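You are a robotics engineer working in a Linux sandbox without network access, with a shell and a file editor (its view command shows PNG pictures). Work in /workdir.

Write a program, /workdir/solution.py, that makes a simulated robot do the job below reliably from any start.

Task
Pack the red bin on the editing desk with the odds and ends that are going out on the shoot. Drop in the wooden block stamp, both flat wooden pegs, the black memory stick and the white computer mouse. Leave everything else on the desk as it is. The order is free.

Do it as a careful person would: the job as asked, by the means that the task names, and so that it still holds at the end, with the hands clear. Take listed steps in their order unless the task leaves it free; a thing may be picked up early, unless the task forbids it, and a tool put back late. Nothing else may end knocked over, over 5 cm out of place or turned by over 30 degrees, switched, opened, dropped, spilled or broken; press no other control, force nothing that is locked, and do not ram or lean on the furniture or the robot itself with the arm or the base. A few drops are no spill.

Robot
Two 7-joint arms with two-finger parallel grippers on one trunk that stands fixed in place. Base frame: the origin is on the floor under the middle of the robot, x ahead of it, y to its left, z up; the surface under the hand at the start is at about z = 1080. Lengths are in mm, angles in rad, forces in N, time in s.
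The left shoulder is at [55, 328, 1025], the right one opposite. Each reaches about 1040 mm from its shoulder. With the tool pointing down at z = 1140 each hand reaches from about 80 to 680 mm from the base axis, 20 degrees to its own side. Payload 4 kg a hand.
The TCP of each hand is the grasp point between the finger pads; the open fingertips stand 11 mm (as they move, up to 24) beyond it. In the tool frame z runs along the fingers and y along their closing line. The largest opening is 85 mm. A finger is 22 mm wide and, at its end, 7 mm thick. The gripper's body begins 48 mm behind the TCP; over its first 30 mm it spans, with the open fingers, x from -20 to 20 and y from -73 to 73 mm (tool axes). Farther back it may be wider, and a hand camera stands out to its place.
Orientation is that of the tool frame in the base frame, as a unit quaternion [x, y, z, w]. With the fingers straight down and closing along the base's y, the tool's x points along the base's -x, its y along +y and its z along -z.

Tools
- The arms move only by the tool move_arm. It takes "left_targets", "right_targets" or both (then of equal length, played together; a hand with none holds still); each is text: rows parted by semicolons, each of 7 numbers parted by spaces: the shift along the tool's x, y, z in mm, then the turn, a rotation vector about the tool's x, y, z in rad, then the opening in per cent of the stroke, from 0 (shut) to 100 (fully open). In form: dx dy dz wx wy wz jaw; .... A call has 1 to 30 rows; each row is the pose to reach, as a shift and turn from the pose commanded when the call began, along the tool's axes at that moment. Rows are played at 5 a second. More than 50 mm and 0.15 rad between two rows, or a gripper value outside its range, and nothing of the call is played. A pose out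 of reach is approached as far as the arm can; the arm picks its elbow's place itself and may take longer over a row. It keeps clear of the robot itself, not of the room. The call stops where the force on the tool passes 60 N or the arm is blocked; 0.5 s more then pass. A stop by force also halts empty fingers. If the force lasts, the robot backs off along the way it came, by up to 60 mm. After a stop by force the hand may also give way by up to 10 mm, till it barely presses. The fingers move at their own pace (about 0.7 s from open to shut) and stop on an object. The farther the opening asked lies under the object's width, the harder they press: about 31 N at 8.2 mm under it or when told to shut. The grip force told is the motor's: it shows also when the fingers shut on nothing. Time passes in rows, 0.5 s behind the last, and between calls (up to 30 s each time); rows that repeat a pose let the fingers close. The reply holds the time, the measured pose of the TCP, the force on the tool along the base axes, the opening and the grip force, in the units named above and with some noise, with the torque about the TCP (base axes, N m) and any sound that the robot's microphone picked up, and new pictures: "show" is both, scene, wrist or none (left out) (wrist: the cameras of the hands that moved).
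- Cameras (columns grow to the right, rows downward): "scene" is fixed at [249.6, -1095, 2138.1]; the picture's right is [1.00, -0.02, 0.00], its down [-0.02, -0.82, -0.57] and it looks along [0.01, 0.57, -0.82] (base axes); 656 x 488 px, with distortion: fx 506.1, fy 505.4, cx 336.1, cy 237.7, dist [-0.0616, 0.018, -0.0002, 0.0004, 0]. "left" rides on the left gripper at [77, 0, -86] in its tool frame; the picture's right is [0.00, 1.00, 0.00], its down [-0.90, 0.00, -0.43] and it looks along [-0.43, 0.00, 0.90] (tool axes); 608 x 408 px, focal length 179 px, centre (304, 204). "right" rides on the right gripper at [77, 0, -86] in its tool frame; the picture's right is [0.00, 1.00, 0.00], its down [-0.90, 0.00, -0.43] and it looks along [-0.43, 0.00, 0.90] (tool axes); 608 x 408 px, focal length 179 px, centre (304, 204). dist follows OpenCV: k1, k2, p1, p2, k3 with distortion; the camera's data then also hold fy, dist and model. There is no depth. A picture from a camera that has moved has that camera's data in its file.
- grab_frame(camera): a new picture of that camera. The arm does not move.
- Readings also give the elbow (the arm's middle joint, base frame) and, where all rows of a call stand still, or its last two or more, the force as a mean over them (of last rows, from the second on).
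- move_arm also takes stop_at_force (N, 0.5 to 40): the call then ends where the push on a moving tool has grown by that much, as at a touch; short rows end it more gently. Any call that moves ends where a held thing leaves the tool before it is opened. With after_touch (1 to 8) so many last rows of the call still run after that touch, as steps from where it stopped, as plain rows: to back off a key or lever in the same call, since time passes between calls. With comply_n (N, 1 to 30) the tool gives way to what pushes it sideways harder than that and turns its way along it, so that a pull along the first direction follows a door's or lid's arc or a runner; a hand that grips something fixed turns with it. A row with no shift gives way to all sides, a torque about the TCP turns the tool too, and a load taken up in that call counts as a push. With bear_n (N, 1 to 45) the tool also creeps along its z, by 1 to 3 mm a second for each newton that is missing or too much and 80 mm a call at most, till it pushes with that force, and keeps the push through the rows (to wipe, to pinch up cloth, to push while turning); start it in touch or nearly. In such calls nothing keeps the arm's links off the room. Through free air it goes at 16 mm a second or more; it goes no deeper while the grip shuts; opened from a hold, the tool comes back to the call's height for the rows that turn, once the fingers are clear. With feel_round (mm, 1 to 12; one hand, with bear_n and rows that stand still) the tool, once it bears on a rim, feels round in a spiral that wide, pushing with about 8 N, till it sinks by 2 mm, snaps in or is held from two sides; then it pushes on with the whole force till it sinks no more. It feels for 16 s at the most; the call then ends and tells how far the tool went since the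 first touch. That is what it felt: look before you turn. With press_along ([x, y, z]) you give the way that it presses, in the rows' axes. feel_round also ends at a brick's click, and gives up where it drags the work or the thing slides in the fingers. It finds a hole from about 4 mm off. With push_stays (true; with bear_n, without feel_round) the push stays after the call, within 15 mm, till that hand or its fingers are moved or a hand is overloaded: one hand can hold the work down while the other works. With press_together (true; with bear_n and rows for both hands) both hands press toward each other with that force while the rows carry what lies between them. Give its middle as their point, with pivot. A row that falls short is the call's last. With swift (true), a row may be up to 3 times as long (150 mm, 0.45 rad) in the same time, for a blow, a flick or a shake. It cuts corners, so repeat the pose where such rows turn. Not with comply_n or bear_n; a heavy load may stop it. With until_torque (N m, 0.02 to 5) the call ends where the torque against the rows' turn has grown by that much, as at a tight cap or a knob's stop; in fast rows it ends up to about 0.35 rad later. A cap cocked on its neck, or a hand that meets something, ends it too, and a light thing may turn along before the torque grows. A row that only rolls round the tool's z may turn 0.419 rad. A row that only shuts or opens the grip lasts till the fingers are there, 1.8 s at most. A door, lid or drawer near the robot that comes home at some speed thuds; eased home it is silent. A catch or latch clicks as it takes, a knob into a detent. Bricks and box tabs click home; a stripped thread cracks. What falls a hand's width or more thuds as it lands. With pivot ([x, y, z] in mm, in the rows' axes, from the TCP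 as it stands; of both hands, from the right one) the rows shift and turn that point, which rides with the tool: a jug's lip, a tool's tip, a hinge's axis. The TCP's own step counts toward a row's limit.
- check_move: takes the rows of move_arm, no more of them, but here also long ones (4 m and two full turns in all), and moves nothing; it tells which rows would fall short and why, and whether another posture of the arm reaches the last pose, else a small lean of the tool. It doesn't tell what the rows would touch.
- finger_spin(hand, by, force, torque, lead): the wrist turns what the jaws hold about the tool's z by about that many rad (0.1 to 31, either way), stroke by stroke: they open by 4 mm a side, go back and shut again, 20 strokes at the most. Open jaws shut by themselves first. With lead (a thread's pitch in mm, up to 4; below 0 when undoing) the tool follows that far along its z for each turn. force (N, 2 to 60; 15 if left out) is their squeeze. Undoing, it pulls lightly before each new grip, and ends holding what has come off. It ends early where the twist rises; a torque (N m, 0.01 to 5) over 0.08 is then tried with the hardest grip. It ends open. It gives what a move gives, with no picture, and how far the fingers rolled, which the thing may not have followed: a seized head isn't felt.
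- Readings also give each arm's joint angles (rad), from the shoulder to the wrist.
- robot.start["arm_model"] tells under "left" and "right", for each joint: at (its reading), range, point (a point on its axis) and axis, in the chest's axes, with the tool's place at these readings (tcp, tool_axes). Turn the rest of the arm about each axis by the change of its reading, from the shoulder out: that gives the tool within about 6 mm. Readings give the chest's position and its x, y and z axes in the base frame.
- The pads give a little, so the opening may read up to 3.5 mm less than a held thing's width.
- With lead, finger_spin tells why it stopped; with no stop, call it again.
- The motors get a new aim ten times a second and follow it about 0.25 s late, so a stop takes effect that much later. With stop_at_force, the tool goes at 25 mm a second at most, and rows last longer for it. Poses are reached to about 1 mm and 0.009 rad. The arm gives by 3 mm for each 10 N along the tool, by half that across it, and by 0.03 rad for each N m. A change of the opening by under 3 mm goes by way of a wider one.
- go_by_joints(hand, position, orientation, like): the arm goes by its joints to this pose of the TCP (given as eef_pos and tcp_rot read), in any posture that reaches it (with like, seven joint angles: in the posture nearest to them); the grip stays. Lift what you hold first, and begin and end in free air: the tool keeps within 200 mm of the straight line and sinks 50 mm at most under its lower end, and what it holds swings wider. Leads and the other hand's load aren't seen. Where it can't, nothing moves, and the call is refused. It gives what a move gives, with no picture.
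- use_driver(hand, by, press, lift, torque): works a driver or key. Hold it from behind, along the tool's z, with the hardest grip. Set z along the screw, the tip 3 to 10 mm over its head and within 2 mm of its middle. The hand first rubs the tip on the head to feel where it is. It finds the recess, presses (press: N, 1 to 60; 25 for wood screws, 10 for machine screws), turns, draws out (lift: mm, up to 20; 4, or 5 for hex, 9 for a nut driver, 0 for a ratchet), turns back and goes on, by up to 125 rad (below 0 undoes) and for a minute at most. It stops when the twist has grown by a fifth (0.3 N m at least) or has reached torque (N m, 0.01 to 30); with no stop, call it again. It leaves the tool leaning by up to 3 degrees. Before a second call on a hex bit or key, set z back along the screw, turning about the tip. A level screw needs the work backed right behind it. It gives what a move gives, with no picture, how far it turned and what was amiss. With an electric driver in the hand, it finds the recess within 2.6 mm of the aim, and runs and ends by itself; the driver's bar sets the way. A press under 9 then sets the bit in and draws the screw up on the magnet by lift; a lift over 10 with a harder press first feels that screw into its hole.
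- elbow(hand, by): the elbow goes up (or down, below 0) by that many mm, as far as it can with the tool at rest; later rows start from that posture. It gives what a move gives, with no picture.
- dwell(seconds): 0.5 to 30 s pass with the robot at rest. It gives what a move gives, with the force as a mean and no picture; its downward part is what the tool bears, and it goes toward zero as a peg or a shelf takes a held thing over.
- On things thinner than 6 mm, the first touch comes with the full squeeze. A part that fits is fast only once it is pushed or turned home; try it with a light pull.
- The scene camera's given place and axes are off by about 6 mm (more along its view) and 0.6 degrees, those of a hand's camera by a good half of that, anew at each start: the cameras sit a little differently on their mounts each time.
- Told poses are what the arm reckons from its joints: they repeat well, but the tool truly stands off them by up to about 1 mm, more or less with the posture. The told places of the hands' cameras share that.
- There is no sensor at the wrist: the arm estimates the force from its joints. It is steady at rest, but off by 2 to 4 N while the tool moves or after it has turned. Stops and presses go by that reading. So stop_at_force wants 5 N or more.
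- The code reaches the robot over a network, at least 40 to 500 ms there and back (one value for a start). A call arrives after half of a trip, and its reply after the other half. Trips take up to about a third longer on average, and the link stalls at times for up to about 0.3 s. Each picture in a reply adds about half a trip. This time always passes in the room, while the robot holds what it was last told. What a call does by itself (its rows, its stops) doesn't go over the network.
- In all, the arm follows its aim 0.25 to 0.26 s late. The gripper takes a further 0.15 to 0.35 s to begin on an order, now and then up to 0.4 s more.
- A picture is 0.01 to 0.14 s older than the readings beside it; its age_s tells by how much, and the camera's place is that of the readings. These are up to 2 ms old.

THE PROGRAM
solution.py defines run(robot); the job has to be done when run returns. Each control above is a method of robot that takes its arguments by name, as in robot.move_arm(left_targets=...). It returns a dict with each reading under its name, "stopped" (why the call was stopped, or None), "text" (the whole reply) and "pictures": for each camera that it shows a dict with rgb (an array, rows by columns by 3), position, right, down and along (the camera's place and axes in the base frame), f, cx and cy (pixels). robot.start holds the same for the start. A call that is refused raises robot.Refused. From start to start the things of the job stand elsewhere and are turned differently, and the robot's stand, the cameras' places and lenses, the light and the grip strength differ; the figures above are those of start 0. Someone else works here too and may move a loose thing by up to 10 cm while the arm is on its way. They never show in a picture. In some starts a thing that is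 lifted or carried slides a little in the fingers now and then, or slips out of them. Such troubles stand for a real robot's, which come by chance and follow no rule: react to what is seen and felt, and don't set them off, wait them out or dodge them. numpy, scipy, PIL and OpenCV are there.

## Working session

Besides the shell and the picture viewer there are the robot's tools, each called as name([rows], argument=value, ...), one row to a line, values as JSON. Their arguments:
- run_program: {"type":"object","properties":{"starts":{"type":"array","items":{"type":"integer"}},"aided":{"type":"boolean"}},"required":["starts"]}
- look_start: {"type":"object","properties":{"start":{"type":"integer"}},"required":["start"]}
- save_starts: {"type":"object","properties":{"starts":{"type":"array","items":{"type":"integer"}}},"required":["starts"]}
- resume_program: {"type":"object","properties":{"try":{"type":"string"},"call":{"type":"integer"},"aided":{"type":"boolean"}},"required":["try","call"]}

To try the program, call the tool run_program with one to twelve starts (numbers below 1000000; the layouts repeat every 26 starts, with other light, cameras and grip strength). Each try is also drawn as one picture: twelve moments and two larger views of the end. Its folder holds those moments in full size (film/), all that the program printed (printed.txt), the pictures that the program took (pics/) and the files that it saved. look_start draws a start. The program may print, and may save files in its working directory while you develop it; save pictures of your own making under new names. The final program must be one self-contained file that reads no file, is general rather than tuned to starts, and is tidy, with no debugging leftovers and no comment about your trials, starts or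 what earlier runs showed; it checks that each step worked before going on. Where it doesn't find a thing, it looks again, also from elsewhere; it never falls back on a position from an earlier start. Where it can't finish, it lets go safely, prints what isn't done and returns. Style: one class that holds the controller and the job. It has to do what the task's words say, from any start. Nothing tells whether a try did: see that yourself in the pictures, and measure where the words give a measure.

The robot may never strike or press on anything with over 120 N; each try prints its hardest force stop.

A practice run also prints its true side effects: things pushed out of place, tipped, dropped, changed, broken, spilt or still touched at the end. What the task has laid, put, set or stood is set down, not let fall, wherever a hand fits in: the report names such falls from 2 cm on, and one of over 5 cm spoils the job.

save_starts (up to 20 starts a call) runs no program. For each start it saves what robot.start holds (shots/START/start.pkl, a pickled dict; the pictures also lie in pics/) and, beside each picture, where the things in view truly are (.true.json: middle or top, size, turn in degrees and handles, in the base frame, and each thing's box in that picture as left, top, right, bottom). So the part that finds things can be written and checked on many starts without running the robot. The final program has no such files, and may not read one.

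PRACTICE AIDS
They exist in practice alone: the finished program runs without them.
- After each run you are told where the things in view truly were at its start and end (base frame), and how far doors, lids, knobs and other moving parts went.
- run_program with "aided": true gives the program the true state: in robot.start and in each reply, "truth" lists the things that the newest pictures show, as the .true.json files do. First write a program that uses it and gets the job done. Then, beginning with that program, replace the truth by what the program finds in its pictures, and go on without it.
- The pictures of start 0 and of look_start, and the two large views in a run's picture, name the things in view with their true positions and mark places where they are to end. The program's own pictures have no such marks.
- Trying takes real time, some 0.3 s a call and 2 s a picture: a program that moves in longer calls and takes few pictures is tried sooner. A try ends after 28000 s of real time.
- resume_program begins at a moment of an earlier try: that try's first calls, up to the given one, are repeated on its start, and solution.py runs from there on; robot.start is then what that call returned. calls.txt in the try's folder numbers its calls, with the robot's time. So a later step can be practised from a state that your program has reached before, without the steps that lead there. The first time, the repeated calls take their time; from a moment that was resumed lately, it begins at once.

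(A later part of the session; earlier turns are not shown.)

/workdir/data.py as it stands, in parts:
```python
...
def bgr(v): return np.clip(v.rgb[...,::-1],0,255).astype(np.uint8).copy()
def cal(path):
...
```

```bash
cd /workdir && ls && cat mk.sh && wc -l dev/* && cat dev/p0_head.py dev/p1_geom.py dev/p2_cam.py
```

```text
data.py
deskf.py
dev
mk.sh
mont.py
pics
runs
shots
sol.py
solution.py
start0
summ.py
t_bin.py
t_cal.py
t_det.py
t_plan.py
v
#!/bin/sh
cd /workdir; cat dev/p[0-9]*.py > sol.py; cat sol.py $1 > solution.py
   42 dev/base.py
   20 dev/d1.py
   12 dev/e1.py
   28 dev/e2.py
   48 dev/p0_head.py
   54 dev/p1_geom.py
  197 dev/p2_cam.py
   94 dev/p3_find.py
  109 dev/p4_plan.py
   91 dev/p5_move.py
   34 dev/p6_job.py
  729 total
"""Packs the stamp, both pegs, the black memory stick and the mouse into the red bin.

Lengths are in mm and places in the base frame. A hand pose is six numbers: the TCP,
the lean of the tool from straight down (a level rotation vector) and its spin.
"""
import itertools
from types import SimpleNamespace as Record

import cv2
import numpy as np
from scipy import ndimage, optimize
from scipy.spatial.transform import Rotation

DESK = 1080.0
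BIN_HALF, BIN_HEIGHT, BIN_WALL, BIN_CORNER, BIN_TAPER = 150.0, 140.0, 7.0, 8.0, 3.5
UPPER_ARM, FOREARM, HAND = 421.0, 314.5, 309.5
STROKE = 85.0
MOST_LEAN, MOST_ROLL = 1.0, 2.7
SHELF_DEPTH = 470.0
UP = np.array([0.0, 0.0, 1.0])

# size: length, width, height; outline: the shape that is matched in pictures, at `level` over the
# desk and `deep` above and below that, on the colour map `colour` with a step of about `contrast`.
KINDS = {
    "stamp": Record(count=1, size=(62, 32, 78), outline="ball", level=62, deep=15, colour="pale", contrast=0.12),
    "peg": Record(count=2, size=(74, 10, 13), outline="box", level=7, deep=5, colour="pale", contrast=0.15),
    "stick": Record(count=1, size=(55, 18, 9), outline="box", level=5, deep=4, colour="cool", contrast=0.3),
    "mouse": Record(count=1, size=(111, 60, 26), outline="oval", level=13, deep=4, colour="white", contrast=0.25),
}


class BinPacker:
    """The controller of one arm, its sight and the job."""

    def __init__(self, robot):
        self.robot = robot
        self.state = robot.start
        self.random = np.random.default_rng(0)
        self.mount_error = np.zeros(6)
        self.wood_tone = np.array([0.35, 0.7, 6.0])
        self.bin = None
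        self.desk_axes = None
        self.clutter = None
        self.things = []
        self.opening = STROKE
        self.roll_range = MOST_ROLL
        self.load = np.zeros((0, 4))

    # ------------------------------------------------------------------ geometry

    @staticmethod
    def unit(vectors):
        return vectors / np.maximum(np.linalg.norm(vectors, axis=-1, keepdims=True), 1e-9)

    @staticmethod
    def flat_axes(yaw):
        """Rows: the level direction of this yaw, and the one to its left."""
        return np.array([[np.cos(yaw), np.sin(yaw)], [-np.sin(yaw), np.cos(yaw)]])

    @staticmethod
    def at_height(places, height):
        places = np.asarray(places, float)
        return np.concatenate([places, np.broadcast_to(height, places.shape[:-1])[..., None]], -1)

    @staticmethod
    def tool_axes(poses):
        """The tool's axes (columns) at these poses."""
        flat = poses.reshape(-1, 6)
        lean = Rotation.from_rotvec(flat[:, 3:6] * [1, 1, 0])
        spin = Rotation.from_rotvec(flat[:, 3:6] * [0, 0, 1])
        return ((lean * spin).as_matrix() * [1, -1, -1]).reshape(poses.shape[:-1] + (3, 3))

    def lean_of(self, direction):
        """The lean that turns the tool from straight down into this direction."""
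        angle = np.arccos(np.clip(-direction[..., 2:], -1, 1))
        return self.unit(np.cross(-UP, direction))[..., :2] * angle

    @staticmethod
    def tip_length(opening):
        """How far the fingertips stand beyond the TCP."""
        return np.interp(opening, [0, 26, 43, 60, 85], [24.0, 23.5, 22.0, 18.5, 11.0])

    def finger_balls(self, opening):
        """Balls (x, y, z, radius in tool axes) that cover the fingers; the pads come first."""
        tip, half, part = self.tip_length(opening), opening / 2, opening / STROKE
        pads = [(x, half + 4, tip - back, 4.0) for back in (4, 13) for x in (-7, 0, 7)]
        pads += [(x, half + 6, tip - back, 6.5) for back in (23, 34) for x in (-5, 5)]
        outer = np.linspace((half + 22, tip - 47), (55 + 8 * part, -63 - 24 * part), 5)
        inner = np.linspace((half + 6, tip - 45), (13, -76), 4)
        links = [(x, y, z, 9.5) for y, z in outer for x in (-6, 6)]
        links += [(x, y, z, 8.5) for y, z in inner for x in (-11, 0, 11)]
        one = np.array(pads + links)
        return np.stack([one, one * [1, -1, 1, 1]], 1).reshape(-1, 4)

    def hand_balls(self, opening):
        """Balls that cover the fingers, the gripper's body, the cameras and the wrist."""
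        body = [(0, 0, -68, 22), (0, -20, -80, 23), (0, 20, -80, 23)]
        body += [(0, 0, -back, 40) for back in range(115, 290, 28)] + [(0, 0, -HAND, 56)]
        body += [(-42, y, z, 15) for y in (-6, 6) for z in (-95, -112)]
        body += [(82, 0, -99, 22), (52, 0, -112, 12)] + [(60, y, -157, 26) for y in (-24, 0, 24)]
        return np.vstack([self.finger_balls(opening), body])

    # ------------------------------------------------------------------ pictures

    def make_view(self, picture, opening=None):
        """A picture with its camera model; `opening` marks a hand camera and masks the fingers."""
        rgb = np.ascontiguousarray(picture["rgb"]).astype(np.float32)
        view = Record(rgb=rgb, eye=np.array(picture["position"], float), on_hand=opening is not None,
                      axes=np.array([picture[k] for k in ("right", "down", "along")], float),
                      focal=np.array([picture["f"], picture.get("fy", picture["f"])], float),
                      centre=np.array([picture["cx"], picture["cy"]], float) - 0.5,
                      dist=np.array(picture.get("dist", np.zeros(5)), float))
        clear = np.ones(rgb.shape[:2], np.uint8)
        if view.on_hand:
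            view = self.remounted(view, self.mount_error)
            mount = np.array([[0, 1, 0], [-0.903, 0, -0.43], [-0.43, 0, 0.903]])
            for *middle, radius in np.vstack([self.finger_balls(opening), (0, 0, -68, 22)]):
                seen = mount @ (np.array(middle) - [77, 0, -86])
                pixel = view.centre + view.focal * seen[:2] / seen[2]
                size = view.focal[0] * (radius + 4) * np.linalg.norm(seen) / seen[2] ** 2
                cv2.circle(clear, tuple(int(v) for v in pixel), int(size), 0, -1)
        view.clear = clear > 0
        red, green, blue = np.moveaxis(cv2.GaussianBlur(rgb, (0, 0), 0.8) + 4, -1, 0)
        view.tone = np.log(np.stack([red / green, green / blue, red + green + blue], -1))
        view.red = (red - green > 0.36 * red) & (green - blue < 0.3 * (red - green)) & view.clear
        return view

    @staticmethod
    def remounted(view, error):
        """The view with its camera shifted (mm) and turned (mrad) in its own axes."""
        turn = Rotation.from_rotvec(error[3:] / 1000).as_matrix()
        return Record(**{**vars(view), "eye": view.eye + error[:3] @ view.axes, "axes": turn @ view.axes})

    @staticmethod
    def project(view, points):
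        """Pixels of points in the base frame; far outside for points that the camera can't see."""
        seen = (points - view.eye) @ view.axes.T
        ideal = seen[..., :2] / np.maximum(seen[..., 2:], 1e-3)
        square = np.minimum((ideal ** 2).sum(-1, keepdims=True), 2.0)
        pixels = ideal * (1 + view.dist[0] * square + view.dist[1] * square ** 2) * view.focal
        return np.where(seen[..., 2:] > 1, np.clip(pixels + view.centre, -9, 9999), -9)

    @staticmethod
    def back_project(view, pixels, height):
        """Where the rays through these pixels meet the level plane at this height."""
        bent = ideal = (np.asarray(pixels, float) - view.centre) / view.focal
        for _ in range(3):
            square = (ideal ** 2).sum(-1, keepdims=True)
            ideal = bent / (1 + view.dist[0] * square + view.dist[1] * square ** 2)
        rays = ideal @ view.axes[:2] + view.axes[2]
        slope = rays[..., :2] / np.minimum(rays[..., 2:], -1e-3)
        return view.eye[:2] + slope * (np.asarray(height, float)[..., None] - view.eye[2])

    def sample(self, view, image, points):
        """The image's values at the pixels of these points, 0 outside the picture."""
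        pixels = self.project(view, points).astype(np.float32)
        count = pixels.size // 2
        table = np.resize(pixels, (-(-count // 1024), 1024, 2))
        values = cv2.remap(np.asarray(image, np.float32), table, None, cv2.INTER_LINEAR)
        return values.reshape((-1,) + image.shape[2:])[:count].reshape(points.shape[:-1] + image.shape[2:])

    # ------------------------------------------------------------------ the bin and the desk

    def bin_outline(self, places, pose):
        """Level distance of places from the bin's outer wall, below 0 inside."""
        beyond = np.abs((places - pose[:2]) @ self.flat_axes(pose[2]).T) - (BIN_HALF - BIN_CORNER)
        outside = np.linalg.norm(np.maximum(beyond, 0), axis=-1)
        return outside + np.minimum(beyond.max(-1), 0) - BIN_CORNER

    def fit_bin(self, views):
        """The pose (x, y, yaw) whose box best explains the outline of the red area, or None."""
        rays, middles = [], []
        heights = DESK + np.linspace(2, BIN_HEIGHT - 2.5, 18)
        for view in views:
            mask = cv2.morphologyEx(view.red.astype(np.uint8), cv2.MORPH_OPEN, np.ones((3, 3)))
            count, labels, stats, _ = cv2.connectedComponentsWithStats(mask)
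            if count < 2 or stats[1:, 4].max() < 1500:
                continue
            parts = np.flatnonzero(stats[:, 4] > 0.15 * stats[1:, 4].max())[1:]
            mask = ndimage.binary_fill_holes(np.isin(labels, parts))
            rim = mask & ~ndimage.binary_erosion(mask) & ndimage.binary_erosion(view.clear, iterations=3)
            pixels = np.argwhere(rim)[:, ::-1]
            rays.append(self.back_project(view, pixels[::1 + len(pixels) // 200, None], heights))
            inner = self.back_project(view, np.argwhere(mask)[::50, ::-1], DESK + BIN_HEIGHT / 2)
            middles.append(np.median(inner, 0))
        if sum(len(part) for part in rays) < 40:
            return None
        rays = np.concatenate(rays)

        def misses(pose):
            return (self.bin_outline(rays, pose) + np.linspace(BIN_TAPER, 0.8, len(heights))).min(1)

        def cost(pose, scale):
            miss = misses(pose) / scale
            return np.mean(np.where(miss > 0, np.log1p(miss ** 2), miss ** 2 / (1 + miss ** 2)))

        guesses = [(*np.median(middles, 0), yaw) for yaw in (0, 0.5, 1.0)]
        fits = []
        for pose in guesses + ([] if self.bin is None else [self.bin]):
            for scale in (30, 8, 2.5):
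                corners = np.vstack([np.zeros(3), np.diag([1, 1, 0.006])]) * scale + pose
                found = optimize.minimize(cost, pose, (scale,), "Nelder-Mead",
                                          options=dict(initial_simplex=corners, xatol=0.1, fatol=1e-4))
                pose = found.x
            fits.append((found.fun, tuple(pose)))
        pose = np.array(min(fits)[1])
        return pose if np.mean(np.abs(misses(pose)) < 6) > 0.25 else None

    def mark_colours(self, view):
        """Adds colour maps that are relative to the desk's wood, as this view shows it round the bin."""
        ground = self.at_height(self.bin[:2] + np.mgrid[-520:520:8, -520:520:8].reshape(2, -1).T, DESK)
        tone = self.sample(view, view.tone, ground)[self.sample(view, view.clear & ~view.red, ground) > 0.99]
        warm = tone[(tone[:, 0] > 0.12) & (tone[:, 0] < 0.7) & (tone[:, 1] > 0.35)]
        if len(warm) > 150:
            self.wood_tone = np.median(warm[warm[:, 1] >= np.percentile(warm[:, 1], 30)], 0)
        usual = self.wood_tone
        off = view.tone - usual
        view.wood = ((np.abs(off[..., 0] - 0.3 * off[..., 1]) < 0.12) & (off[..., 1] > -0.3 * usual[1])
                     & (off[..., 1] < 0.45) & (off[..., 2] > -0.9) & view.clear)
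        wood = np.exp([usual[0], 0, -usual[1]])
        wood *= np.exp(usual[2]) / wood.sum()
        red, green, blue = np.moveaxis(cv2.GaussianBlur(view.rgb, (0, 0), 0.6) + 4, -1, 0)
        warmth = (red - blue) / (wood[0] - wood[2])
        faded = np.clip((0.52 - warmth * wood[0] / red) / 0.2, 0, 1)
        view.maps = dict(pale=np.maximum(np.log(green / wood[1]) - 0.9 * faded, -1.0), cool=-warmth,
                         white=np.minimum(blue / wood[0], 1.0))
        view.fits = dict(pale=(faded < 0.5) & (off[..., 0] < 0.2) & (off[..., 1] < 0.25),
                         cool=(off[..., 2] < -0.45) & (warmth < 0.3) & (view.tone[..., 0] > -0.16),
                         white=(blue > 0.55 * wood[0]) & (faded > 0.5))

    def find_desk_edge(self, views):
        """Sets the desk's axes (along it, into it) and its origin on the front edge before the bin."""
        toward = np.arctan2(*(self.bin[:2] - self.shoulder[:2])[::-1])
        places = self.bin[:2] + np.mgrid[-700:700:4, -700:700:4].reshape(2, -1).T
        ground = self.at_height(places, DESK)
        wood = sum(self.sample(view, view.wood, ground) for view in views)
        seen = sum(self.sample(view, view.clear & ~view.red, ground) for view in views)
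        places, share = places[seen > 0.5] - self.bin[:2], wood[seen > 0.5] / seen[seen > 0.5]
        lines = []
        for yaw in toward + np.radians(np.arange(-70, 70, 0.5)):
            depth = places @ self.flat_axes(yaw)[0]
            rows = np.histogram(depth, np.arange(-480, -40, 4), weights=share - 0.5)[0]
            step = np.convolve(rows, [1] * 8 + [-1] * 8, "valid")
            lines.append((step.max(), yaw, 4 * step.argmax() - 448))
        _, self.facing, offset = max(lines)
        self.desk_axes = self.flat_axes(self.facing - np.pi / 2)
        self.desk_origin = self.bin[:2] + offset * self.desk_axes[1]

    def on_desk(self, places):
        return (places[..., :2] - self.desk_origin) @ self.desk_axes.T

    def from_desk(self, places):
        return np.asarray(places, float) @ self.desk_axes + self.desk_origin

    def desk_grid(self, low, high, step):
        """The places of a grid in the desk's axes: its rows go into the desk, its columns along it."""
        along, deep = np.meshgrid(np.arange(low[0], high[0], step), np.arange(low[1], high[1], step))
        return self.from_desk(np.stack([along, deep], -1))

    def calibrate(self, views):
        """Finds how the hand camera truly sits, from marks on the desk that several views share."""
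        step, low = 1.5, np.array([-700, 10])
        ground = self.at_height(self.desk_grid(low, (750, 520), step), DESK)
        maps, pairs = [], []
        for view in views:
            light = self.sample(view, view.tone[..., 2], ground)
            usable = self.sample(view, view.clear & ~view.red, ground) > 0.99
            usable &= np.linalg.norm(ground[..., :2] - view.eye[:2], axis=-1) < 1.3 * (view.eye[2] - DESK)
            detail = 128 + 120 * np.tanh(4 * (light - cv2.GaussianBlur(light, (0, 0), 5)))
            maps.append((view, detail.astype(np.uint8), cv2.erode(usable.astype(np.uint8), np.ones((21, 21)))))
        for (one, first, usable), (other, second, also) in itertools.combinations(maps, 2):
            marks = cv2.goodFeaturesToTrack(first, 120, 0.01, 10, mask=usable & also, blockSize=9)
            if marks is None:
                continue
            moved = cv2.calcOpticalFlowPyrLK(first, second, marks, None, winSize=(21, 21), maxLevel=1)[0]
            back = cv2.calcOpticalFlowPyrLK(second, first, moved, None, winSize=(21, 21), maxLevel=1)[0]
            good = (np.linalg.norm(back - marks, axis=-1) < 0.3) & (np.linalg.norm(moved - marks, axis=-1) < 10)
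            ends = [self.at_height(self.from_desk(low + step * cells[good]), DESK) for cells in (marks, moved)]
            pairs.append((one, self.project(one, ends[0]), other, self.project(other, ends[1])))

        def misses(error):
            parts = []
            for one, here, other, there in pairs:
                one, other = self.remounted(one, error), self.remounted(other, error)
                place = self.back_project(one, here, DESK)
                miss = place - self.back_project(other, there, DESK)
                parallax = self.unit((one.eye[:2] - place) / (one.eye[2] - DESK)
                                     - (other.eye[:2] - place) / (other.eye[2] - DESK))
                parts += [0.6 * (miss * parallax).sum(-1), (miss * parallax[:, ::-1] * [1, -1]).sum(-1)]
            return np.concatenate(parts + [np.zeros(1)])

        error = np.zeros(6)
        for scale in (3.0, 1.0, 0.4):
            error = optimize.minimize(
                lambda e: np.log1p((misses(e) / scale) ** 2).sum() + 2 * ((e / [3, 3, 3, 6, 6, 6]) ** 2).sum(),
                error, method="BFGS", options=dict(gtol=0.05, maxiter=25)).x
        self.mount_error = self.mount_error + error
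        return [self.remounted(view, error) for view in views]
```

```bash
cd /workdir && cat dev/p3_find.py dev/p4_plan.py
```

```text
    # ------------------------------------------------------------------ the things

    @staticmethod
    def outline_of(kind):
        """Points round a kind's outline, and their outward normals."""
        half = np.array(kind.size[:2]) / 2
        if kind.outline == "box":
            sides = [(x * half[0], y * half[1], 0, y) for x in np.linspace(-0.85, 0.85, 7) for y in (-1, 1)]
            ends = [(x * half[0], y * half[1], x, 0) for x in (-1, 1) for y in (-0.3, 0, 0.3)]
            return np.hsplit(np.array(sides + ends), 2)
        angles = np.arange(24) * np.pi / 12
        ring = np.stack([np.cos(angles), np.sin(angles)], -1)
        half = half if kind.outline == "oval" else np.full(2, kind.deep)
        normals = ring / half
        return ring * half, normals / np.linalg.norm(normals, axis=-1, keepdims=True)

    def match(self, view, kind, poses, level):
        """How well (up to 1) the view shows the kind at poses (x, y, yaw); nan where it is hidden."""
        points, normals = (part[:, 0] + 1j * part[:, 1] for part in self.outline_of(kind))
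        middle, turn = poses[:, :1] + 1j * poses[:, 1:2], np.exp(1j * poses[:, 2:])
        slope = (middle - complex(*view.eye[:2])) / (view.eye[2] - DESK - level)
        normals = normals * turn
        if kind.outline == "ball":
            bulge = np.sqrt(1 + np.abs(slope) ** 2) - 1
            along = slope / np.maximum(np.abs(slope), 1e-6)
            inner = outer = middle + points * turn + along * bulge * (points * turn * along.conj()).real
        else:
            inner = middle + points * turn + kind.deep * slope * (kind.outline == "box")
            outer = middle + points * turn + normals * kind.deep * np.abs((normals * slope.conj()).real)
        gap = np.clip(1.7 * np.linalg.norm(self.at_height(poses[:, :2], DESK) - view.eye, axis=-1, keepdims=True)
                      / view.focal[0], 2.5, 4.5)
        probes = np.stack([inner - gap * normals, outer + gap * normals])
        layers = np.dstack([view.maps[kind.colour], view.clear, view.red, view.fits[kind.colour]])
        inside, outside = self.sample(view, layers, self.at_height(np.stack([probes.real, probes.imag], -1),
                                                                   DESK + level))
        shown = (inside[..., 1] > 0.99) & (outside[..., 1] > 0.99) & (inside[..., 2] < 0.5)
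        steps = np.tanh((inside[..., 0] - outside[..., 0]) / kind.contrast)
        count = np.maximum(shown.sum(-1), 1)
        coloured = np.minimum((inside[..., 3] * shown).sum(-1) / count / 0.55, 1)
        score = coloured * (steps * shown).sum(-1) / (0.7 * count + 0.3 * shown.shape[-1])
        return np.where(shown.mean(-1) > 0.55, score, np.nan)

    def joint_match(self, views, kind, poses, level):
        """The mean of the better matches among the views that show these poses."""
        scores = np.array([self.match(view, kind, poses, level) for view in views])
        ranked = -np.sort(-np.nan_to_num(scores, nan=-9), axis=0)[:3]
        weights = (ranked > -9) * np.array([[1.0], [1.0], [0.5]])[:len(ranked)]
        return (ranked * weights).sum(0) / (weights.sum(0) + 0.1 * (len(views) > 1) + 1e-6)

    def seeds(self, view, kind, level, middle, radius):
        """The poses near `middle` that look most like the kind in one view."""
        step = 6.0 if kind.outline == "oval" else 3.0
        centre = self.on_desk(np.asarray(middle))
        low, high = np.maximum(centre - radius, [-900, -12]), np.minimum(centre + radius, [900, SHELF_DEPTH])
        if np.any(high - low < 4 * step):
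            return []
        ground = self.at_height(self.desk_grid(low, high, step), DESK + level)
        colour, fits, clear = np.moveaxis(self.sample(
            view, np.dstack([view.maps[kind.colour], view.fits[kind.colour], view.clear]), ground), -1, 0)
        core, around = (cv2.GaussianBlur(colour, (0, 0), share * kind.size[1] / step) for share in (0.15, 0.9))
        near = np.linalg.norm(ground[..., :2] - view.eye[:2], axis=-1) < 1.8 * (view.eye[2] - DESK)
        likely = near & (core - around > 0.3 * kind.contrast) & (fits > 0.5) & (clear > 0.5)
        places = ground[likely & (self.bin_outline(ground[..., :2], self.bin) > 0)][:, :2]
        if not len(places):
            return []
        yaws = np.arange(0, np.pi, np.pi / 24) if kind.outline != "ball" else np.zeros(1)
        poses = np.column_stack([np.repeat(places, len(yaws), 0), np.tile(yaws, len(places))])
        scores = np.nan_to_num(self.match(view, kind, poses, level))
        found = []
        while len(found) < 4 and scores.max() > 0.35:
            found.append(poses[scores.argmax()])
            scores[np.linalg.norm(poses[:, :2] - found[-1][:2], axis=-1) < 25] = 0
        return found

    def detect(self, views, name, middle=None, radius=600, level=None):
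        """The things of this kind that the views show on the desk, the likeliest first."""
        kind = KINDS[name]
        level = level or kind.level
        found = []
        for view in views:
            for pose in self.seeds(view, kind, level, view.eye[:2] if middle is None else middle, radius):
                if any(np.linalg.norm(pose[:2] - thing.place) < 8 and thing.score > 0.6 for thing in found):
                    continue
                showing = [other for other in views if np.isfinite(self.match(other, kind, pose[None], level)[0])]
                for spread in (3.0, 1.5, 0.7, 0.35):
                    tries = pose + spread * np.mgrid[-1:2, -1:2, -1:2].reshape(3, -1).T * [1, 1, 0.025]
                    scores = self.joint_match(showing + [view] * (len(views) > 1 and not showing), kind, tries, level)
                    pose = tries[scores.argmax()]
                found.append(Record(name=name, place=pose[:2], yaw=pose[2], level=level, score=scores.max(),
                                    size=np.array(kind.size, float), foot=DESK))
        found.sort(key=lambda thing: -thing.score)
        return [thing for rank, thing in enumerate(found)
                if all(self.box_distance(np.array([*thing.place, DESK]), other) > 6 for other in found[:rank])]

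    # ------------------------------------------------------------------ room and reach

    def arm_shape(self, poses, axes):
        """The elbow, the wrist and how far (mm) each pose lies beyond the arm's easy range."""
        wrist = poses[..., :3] - HAND * axes[..., 2]
        span = np.linalg.norm(wrist - self.shoulder, axis=-1, keepdims=True)
        line = (wrist - self.shoulder) / span
        foot = np.minimum((UPPER_ARM ** 2 + span ** 2 - FOREARM ** 2) / (2 * span), UPPER_ARM)
        rise = self.unit(UP - line[..., 2:] * line)
        elbow = self.shoulder + foot * line + np.sqrt(UPPER_ARM ** 2 - foot ** 2) * rise
        forearm = self.unit(wrist - elbow)
        bend = np.arccos(np.clip((forearm * axes[..., 2]).sum(-1), -1, 1))
        hinge = np.cross(forearm, axes[..., 2])
        roll = np.arctan2(-(hinge * axes[..., 0]).sum(-1), -(hinge * axes[..., 1]).sum(-1))
        rough = poses[..., 5] - self.bearing(wrist)
        roll = rough + self.wrap(-roll - rough)
        beyond = [span[..., 0] - 712, 300 * (bend - 1.93), 300 * (0.45 - bend),
                  200 * (np.abs(roll) - self.roll_range), 300 * (np.linalg.norm(poses[..., 3:5], axis=-1) - MOST_LEAN),
                  170 - np.linalg.norm((wrist - self.shoulder)[..., :2], axis=-1)]
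        return elbow, wrist, np.maximum(beyond, 0).sum(0)

    @staticmethod
    def wrap(angle):
        return (angle + np.pi) % (2 * np.pi) - np.pi

    def bearing(self, points):
        """The yaw of points as seen from the shoulder, with no jump on the desk's side."""
        away = points[..., :2] - self.shoulder[:2]
        return self.ahead + self.wrap(np.arctan2(away[..., 1], away[..., 0]) - self.ahead)

    def box_distance(self, points, thing):
        """Distance of points from the box round a thing, below 0 inside."""
        level = np.abs((points[..., :2] - thing.place) @ self.flat_axes(thing.yaw).T) - thing.size[:2] / 2
        a, b, c = level[..., 0], level[..., 1], points[..., 2] - thing.foot - thing.size[2]
        outside = np.sqrt(np.maximum(a, 0) ** 2 + np.maximum(b, 0) ** 2 + np.maximum(c, 0) ** 2)
        return outside + np.minimum(np.maximum(np.maximum(a, b), c), 0)

    def room_distance(self, points, without=None):
        """Distance of points from the bin's walls, the clutter, the shelf and the things."""
        wall = np.abs(self.bin_outline(points[..., :2], self.bin) + BIN_WALL / 2) - BIN_WALL / 2
        above = points[..., 2] - DESK - BIN_HEIGHT
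        distance = np.where(above > 0, np.hypot(np.maximum(wall, 0), above), wall)
        if self.clutter is not None:
            distance = np.minimum(distance, self.clutter_distance(points))
        for thing in self.things:
            if thing is not without:
                distance = np.minimum(distance, self.box_distance(points, thing))
        return distance

    def body_points(self, poses, balls):
        """The middles and radii of the balls of hand and arm, and the excess over the arm's range."""
        axes = self.tool_axes(poses)
        elbow, wrist, beyond = self.arm_shape(poses, axes)
        hand = poses[..., None, :3] + balls[:, :3] @ np.swapaxes(axes, -1, -2)
        arm = [self.shoulder + share * (elbow - self.shoulder) for share in (0.45, 0.6, 0.75, 0.88, 1.0)]
        arm += [elbow + share * (wrist - elbow) for share in (0.25, 0.5, 0.75)]
        points = np.concatenate([hand, np.stack(arm, -2)], -2)
        return points, np.concatenate([balls[:, 3], np.full(len(arm), 56.0)]), beyond

    def clearance(self, poses, balls, without=None):
        """Each ball's gap to the room and to the desk top, and the excess over the arm's range."""
        points, radii, beyond = self.body_points(poses, balls)
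        return self.room_distance(points, without) - radii, points[..., 2] - DESK - radii, beyond

    def easy_pose(self, point, roll=0.0, lean=0.0):
        """The pose at this point that leans out as little as the arm allows, and by `lean` at least."""
        bearing = self.bearing(np.asarray(point))
        poses = np.array([[*point, angle * np.sin(bearing), -angle * np.cos(bearing), bearing]
                          for angle in np.arange(lean, MOST_LEAN, 0.02)])
        return poses[np.argmin(self.arm_shape(poses, self.tool_axes(poses))[2])] + [0, 0, 0, 0, 0, roll]

    # ------------------------------------------------------------------ paths

    def plan_path(self, start, goal, margin=28.0):
        """Waypoints from start to goal that keep their distance, and the least gap on the way."""
        balls = np.vstack([self.hand_balls(self.opening), self.load])
        scale = np.array([1, 1, 1, 200, 200, 80.0])
        hang = (balls[:, 2] + balls[:, 3]).max()
        top = DESK + BIN_HEIGHT + hang + margin
        steps = np.linspace(0, 5, 41)[1:-1]
        blend = np.stack([np.interp(steps, np.arange(6), row) for row in np.eye(6)], 1)

        def trouble(poses):
            room, desk, beyond = self.clearance(poses, balls)
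            cost = np.maximum(margin - room.min(-1), 0) ** 2 + np.maximum(margin - desk.min(-1), 0) ** 2
            cost += 8 * np.maximum(8 - room.min(-1), 0) ** 2 + 10 * beyond ** 2
            if len(self.load):
                cost += 0.2 * np.maximum(70 - self.on_desk(poses)[..., 1], 0) ** 2
            return cost

        def cost(flat):
            knots = np.vstack([start * scale, flat.reshape(4, 6), goal * scale])
            probes = (blend @ knots + 0.5 * np.vstack([np.zeros(6), np.eye(6)])[:, None]) / scale
            troubles = trouble(probes)
            legs = np.diff(knots, axis=0)
            slope = blend.T[1:-1] @ ((troubles[1:] - troubles[0]).T / 0.5) - 0.02 * np.diff(legs, axis=0)
            return troubles[0].sum() + 0.01 * (legs ** 2).sum(), slope.ravel()

        def raised(pose):
            roll = pose[5] - self.bearing(pose)
            return self.easy_pose([*pose[:2], max(pose[2], top)], roll)

        seeds = [np.linspace(start, goal, 6)[1:-1], np.linspace(raised(start), raised(goal), 4)]
        plans = [optimize.minimize(cost, (seed * scale).ravel(), jac=True, method="L-BFGS-B",
                                   options=dict(maxfun=70, ftol=1e-4)) for seed in seeds]
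        best = min(plans, key=lambda plan: plan.fun)
        knots = np.vstack([start, best.x.reshape(4, 6) / scale, goal])
        return knots[1:], self.clearance(blend @ knots, balls)[0].min()
```

```bash
cd /workdir && cat dev/p5_move.py dev/p6_job.py dev/d1.py data.py t_det.py deskf.py
```

```text
    # ------------------------------------------------------------------ the arm

    def choose_arm(self, hand):
        self.hand = hand
        joints = self.robot.start["arm_model"][hand]
        self.shoulder = np.array(self.robot.start["chest position"]) + [*joints["point"][0][:2], 0]
        self.roll_sign = np.sign(joints["axis"][6][2])
        self.ahead = np.arctan2(*((self.pose_point() if self.bin is None else self.bin) - self.shoulder)[1::-1])

    def read(self, name):
        return self.state[f"{self.hand}_{name}"]

    def pose_point(self):
        return np.array(self.read("eef_pos"), float)

    def pose(self):
        """The measured pose, its spin counted on as the last joint has it."""
        axes = Rotation.from_quat(self.read("tcp_rot")).as_matrix()
        lean = self.lean_of(axes[:, 2])
        side = Rotation.from_rotvec([*-lean, 0]).apply(axes[:, 0])
        joints = self.read("joint angles")
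        roll = joints[6] if joints[5] > 0 else self.wrap(joints[6] + np.pi)
        rough = self.bearing(self.pose_point() - HAND * axes[:, 2]) + self.roll_sign * roll
        return np.array([*self.pose_point(), *lean, rough + self.wrap(np.arctan2(side[1], side[0]) - rough)])

    def follow(self, waypoints, step=30.0, **options):
        """Moves through the waypoints; tells whether it went on to the end unhindered."""
        poses = [self.pose()]
        for goal in waypoints:
            change = goal - poses[-1]
            count = max(np.linalg.norm(change[:3]) / step, np.linalg.norm(change[3:]) / 0.1, 1)
            poses.extend(np.linspace(poses[-1], goal, int(np.ceil(count)) + 1)[1:])
        poses = np.array(poses[1:] + poses[-1:])
        for part in np.array_split(poses, -(-len(poses) // 24)):
            here = self.pose()
            back = self.tool_axes(here).T
            rows = np.column_stack([(part[:, :3] - here[:3]) @ back.T,
                                    Rotation.from_matrix(back @ self.tool_axes(part)).as_rotvec(),
                                    np.full(len(part), 100 * self.opening / STROKE)])
            text = ";".join(" ".join(f"{value:.4f}" for value in row) for row in rows)
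            self.state = self.robot.move_arm(**{f"{self.hand}_targets": text}, show="none", **options)
            miss = self.pose() - part[-1]
            if self.state["stopped"] or np.linalg.norm(miss[:3]) > 12 or np.linalg.norm(miss[3:]) > 0.045:
                return False
        return True

    def travel(self, goal, margin=28.0):
        """Goes to a pose round whatever is known to stand in the way; tells whether it got there."""
        waypoints, gap = self.plan_path(self.pose(), goal, margin)
        done = self.follow(waypoints)
        self.trace("travel", goal, gap, done)
        return done

    def by_joints(self, pose):
        """Goes by the joints to a high pose, in the plain posture; tells whether there was a way."""
        like = [float(self.roll_sign * self.bearing(pose)), 0.0, 0.0, 1.0, 0.0, 1.8, 0.0]
        turn = Rotation.from_matrix(self.tool_axes(pose)).as_quat().tolist()
        try:
            self.state = self.robot.go_by_joints(hand=self.hand, position=pose[:3].tolist(),
                                                 orientation=turn, like=like)
        except self.robot.Refused:
            return False
        return not self.state["stopped"]

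    def settle_posture(self, pose):
        """Takes up the plain posture; a wrist bent the other way is first stretched to turn it over."""
        if self.by_joints(pose) and self.read("joint angles")[5] > 0:
            return
        here = self.pose()
        wrist = here[:3] - HAND * self.tool_axes(here)[:, 2]
        stretched = here.copy()
        stretched[3:5] = 0.87 * self.lean_of(self.unit(wrist - self.read("elbow")))
        swing = np.linspace(here, stretched, 16)
        swing[:, :3] = wrist + HAND * self.tool_axes(swing)[..., 2]
        self.follow(swing[1:])
        swing[:, 5] = pose[5]
        self.by_joints(swing[-1])
        self.follow([*swing[::-1], pose])

    def look(self, camera=None):
        """A new view from the hand's camera, or from the named one."""
        camera = camera or self.hand
        picture = self.robot.grab_frame(camera=camera)["pictures"][camera]
        view = self.make_view(picture, None if camera == "scene" else self.read("opening"))
        if self.bin is not None:
            self.mark_colours(view)
        return view

    def trace(self, *words):
        pass

    # ------------------------------------------------------------------ the job

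    def rise(self):
        """Lifts the hand straight up, over the low things that may stand beside it."""
        here = self.pose()
        return self.follow([self.easy_pose(here[:3] + 55 * UP, here[5] - self.bearing(here))], step=15)

    def find_bin(self):
        """Finds the bin and the desk, and takes up the arm that is nearer to them."""
        self.bin = self.fit_bin([self.make_view(self.robot.start["pictures"]["scene"])])
        self.choose_arm("left" if self.bin[1] > 0 else "right")
        self.rise()
        outlook = [*(self.shoulder[:2] + 340 * self.flat_axes(self.ahead)[0]), DESK + 260]
        roll = self.pose()[5] - self.bearing(self.pose())
        self.roll_range = max(MOST_ROLL, abs(roll) + 0.1)
        self.travel(self.easy_pose(outlook, np.clip(roll, -2.2, 2.2)), margin=45)
        self.roll_range = MOST_ROLL
        self.settle_posture(self.easy_pose(outlook, lean=0.35))
        self.trace("settle", self.easy_pose(outlook, lean=0.35), 99, True)
        views = [self.look(), self.look("scene")]
        self.bin = self.fit_bin(views[:1])
        self.find_desk_edge(views)
        return views

    def survey(self, stations):
        """Looks down from each station (along the desk from the bin, into it, height, roll)."""
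        views = []
        for along, deep, height, roll in stations:
            away = self.from_desk([along, deep]) - self.shoulder[:2]
            away *= min(1.0, 640 / np.linalg.norm(away))
            if self.travel(self.easy_pose([*(self.shoulder[:2] + away), DESK + height], roll, lean=0.35)):
                views.append(self.look())
        return views


def run(robot):
    import pickle, time
    log=[];truth={}
    g=robot.grab_frame
    class W:
        start=robot.start
        def __getattr__(s,n): return getattr(robot,n)
        def grab_frame(s,camera):
            r=g(camera=camera); log.append(dict(camera=camera,picture=r['pictures'][camera],truth=r.get('truth'),state={k:v for k,v in P.state.items() if k not in('pictures','truth','arm_model')})); return r
    P=BinPacker(W()); out=[]
    def tr(w,goal,gap,done):
        p=P.pose();e=P.arm_shape(p,P.tool_axes(p))[0]
        out.append(f"{w} {goal.round(2)} gap {gap:.0f} {done} miss {np.abs(p-goal).round(2)} elbow off {np.linalg.norm(e-P.read('elbow')):.0f} {P.read('joint angles')} {P.state['stopped']}")
        if not done or gap<15: print(out[-1])
    P.trace=tr
    P.find_bin()
    P.survey([(400,70,220,0),(230,90,220,0),(210,230,230,0),(0,170,230,0),(-210,200,240,0),(-350,190,240,0),(-450,70,230,0),(-240,50,220,0)])
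    P.look('scene')
    pickle.dump(dict(start=robot.start,log=log,out=out),open('log.pkl','wb'))
import pickle,numpy as np,types,glob,cv2
import sol
from sol import *
from deskf import frame
np.set_printoptions(suppress=True,linewidth=160,precision=2)
def load(path,n=None):
    D=pickle.load(open(path+'/log.pkl','rb'));st=D['start']
    P=BinPacker(types.SimpleNamespace(start=st))
    P.bin=P.fit_bin([P.make_view(st['pictures']['scene'])]);P.choose_arm('left' if P.bin[1]>0 else 'right')
    views=[];T={}
    for l in D['log'][:n]:
        v=P.make_view(l['picture'],None if l['camera']=='scene' else l['state'][P.hand+'_opening']);P.mark_colours(v);v.truth=l.get('truth');v.state=l['state'];views.append(v)
    for tr in [st.get('truth')]+[v.truth for v in views[:11]]:
        for t in tr or []: T.setdefault((t['name'],tuple(t['centre'])),t)
    P.find_desk_edge(views[:2])
    return P,views,list(T.values()),D
def bgr(v): return np.clip(v.rgb[...,::-1],0,255).astype(np.uint8).copy()
def cal(path):
    import os
    P,V,T,D=load(path);f=path+'/mount.npy'
    W=[v for v in V if v.on_hand]
    if os.path.exists(f): P.mount_error=np.load(f)
    else: P.calibrate(W[:9]);np.save(f,P.mount_error)
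    W=[P.remounted(v,P.mount_error) for v in W];P.bin=P.fit_bin(W[:9]);S=[v for v in V if not v.on_hand]
    P.find_desk_edge(W[:9])
    return P,W,S,T
SETS=['runs/'+p for p in ['007_start13','007_start24','008_start39','008_start38','008_start47','008_start28']]
def job(P,T): return [t for t in T if t['name'] in('archive stamp','wooden peg','computer mouse') or (t['name']=='memory stick' and P.on_desk(np.array(t['centre']))[0]<0)]
from data import *
import time,sys
NM={'stamp':'archive stamp','peg':'wooden peg','stick':'memory stick','mouse':'computer mouse'}
for p in (sys.argv[1:] or SETS):
    P,W,S,T=cal(p);W=W[:9];line=p[5:]
    for n in KINDS:
        t=time.time();F=P.detect(W,n);t=time.time()-t
        tr=[x for x in job(P,T) if x['name']==NM[n]];line+=f' | {n} {t:.1f}s'
        for f in F[:KINDS[n].count+1]:
            x=min(tr,key=lambda x:np.linalg.norm(f.place-x['centre'][:2]));d=np.linalg.norm(f.place-x['centre'][:2])
            line+=f" {f.score:.2f}"+(f"({d:.1f},{(np.degrees(f.yaw)-x['yaw']+90)%180-90:.0f})" if d<15 else f"X{P.on_desk(f.place).round()}")
    print(line)
import json,pickle,glob,numpy as np,cv2
def things(s):
    seen={}
    for c in ['scene','right','left']:
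        for t in json.load(open(f'shots/{s}/pics/000_{c}.true.json'))['things']:
            seen.setdefault((t['name'],tuple(t['centre'])),t)
    return list(seen.values())
def frame(T):
    m=[t for t in T if t['name']=='computer mouse'][0]
    a=np.radians(m['yaw']-15)   # u axis (to the right along the desk)
    R=np.array([[np.cos(a),np.sin(a)],[-np.sin(a),np.cos(a)]])
    return R,np.array(m['centre'][:2]),np.degrees(a)
if __name__=='__main__':
    allt={}
    img=np.full((900,1600,3),255,np.uint8)
    P=lambda p:(int(p[0]+1150),int(600-p[1]))
    for s in range(26):
        T=things(s);R,o,a=frame(T)
        f=lambda p:R@(np.array(p[:2])-o)
        b=[t for t in T if t['name']=='outgoing bin'][0]
        ba=np.radians(b['yaw']);Rb=np.array([[np.cos(ba),np.sin(ba)],[-np.sin(ba),np.cos(ba)]])
        line=f"{s:2d} base {f([0,0]).round()} sh {f([55,328 if a>-90 else -328]).round()} bin {f(b['centre']).round()} {(b['yaw']-a+45)%90-45:.0f} |"
        for t in T:
            p=f(t['centre'])
            if t['name'] in('archive stamp','wooden peg','memory stick','outgoing bin') and not (t['name']=='memory stick' and p[0]>-300):
                q=np.abs(Rb@(np.array(t['centre'][:2])-b['centre'][:2]))-150
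                if t['name']!='outgoing bin': line+=f" {t['name'].split()[1]} {p.round()} {(t['yaw']-a)%180:.0f} d{np.linalg.norm(np.maximum(q,0)):.0f};"
                col={'archive stamp':(0,128,255),'wooden peg':(0,160,0),'memory stick':(0,0,0),'outgoing bin':(150,150,255)}[t['name']]
                cv2.polylines(img,[cv2.boxPoints((P(p),t['size'][:2],-(t['yaw']-a))).astype(int)],True,col,1,cv2.LINE_AA)
            else:
                allt.setdefault(t['name']+str((p/20).round()),(t['name'],p.round(),t['centre'][2],t.get('size'),None if 'yaw' not in t else (t['yaw']-a)))
        print(line)
    for k,v in sorted(allt.items()):
        if 'key' not in k and 'jaw' not in k and 'mixer' not in k: print(v)
        if v[3]: cv2.polylines(img,[cv2.boxPoints((P(v[1]),v[3][:2],-v[4])).astype(int)],True,(255,0,0),1,cv2.LINE_AA)
    cv2.imwrite('v/desk.png',cv2.resize(img,None,fx=.7,fy=.7,interpolation=cv2.INTER_AREA))
```

```bash
cd /workdir && cat mont.py && cat > t_show.py <<'E'
from data import *
import sys
P,W,S,T=cal(sys.argv[1]);idx=[int(i) for i in sys.argv[2:]]
im=[bgr(W[i]) for i in idx]
while len(im)%2: im.append(im[0]*0)
cv2.imwrite('v/a.png',np.vstack([np.hstack(im[i:i+2]) for i in range(0,len(im),2)]))
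E
python3 t_show.py runs/008_start38 0 1 3 5 6 7; ls runs runs/008_start38
```

```text
import sys,cv2,numpy as np
def mont(files,cols,out,scale=1.0,labels=None):
    ims=[cv2.imread(f) if isinstance(f,str) else f for f in files]
    h=max(i.shape[0] for i in ims);w=max(i.shape[1] for i in ims)
    rows=(len(ims)+cols-1)//cols
    M=np.zeros((rows*h,cols*w,3),np.uint8)
    for k,i in enumerate(ims):
        i=i.copy()
        if labels: cv2.putText(i,str(labels[k]),(3,16),0,0.55,(0,255,255),1,cv2.LINE_AA)
        M[k//cols*h:k//cols*h+i.shape[0],k%cols*w:k%cols*w+i.shape[1]]=i
    if scale!=1: M=cv2.resize(M,None,fx=scale,fy=scale,interpolation=cv2.INTER_AREA if scale<1 else cv2.INTER_CUBIC)
    cv2.imwrite(out,M)
runs:
003_start0
004_start0
005_start0
006_start0
007_start13
007_start24
008_start28
008_start38
008_start39
008_start47

runs/008_start38:
calls.txt
film
film.png
log.pkl
mount.npy
pics
printed.txt
solution.py
```

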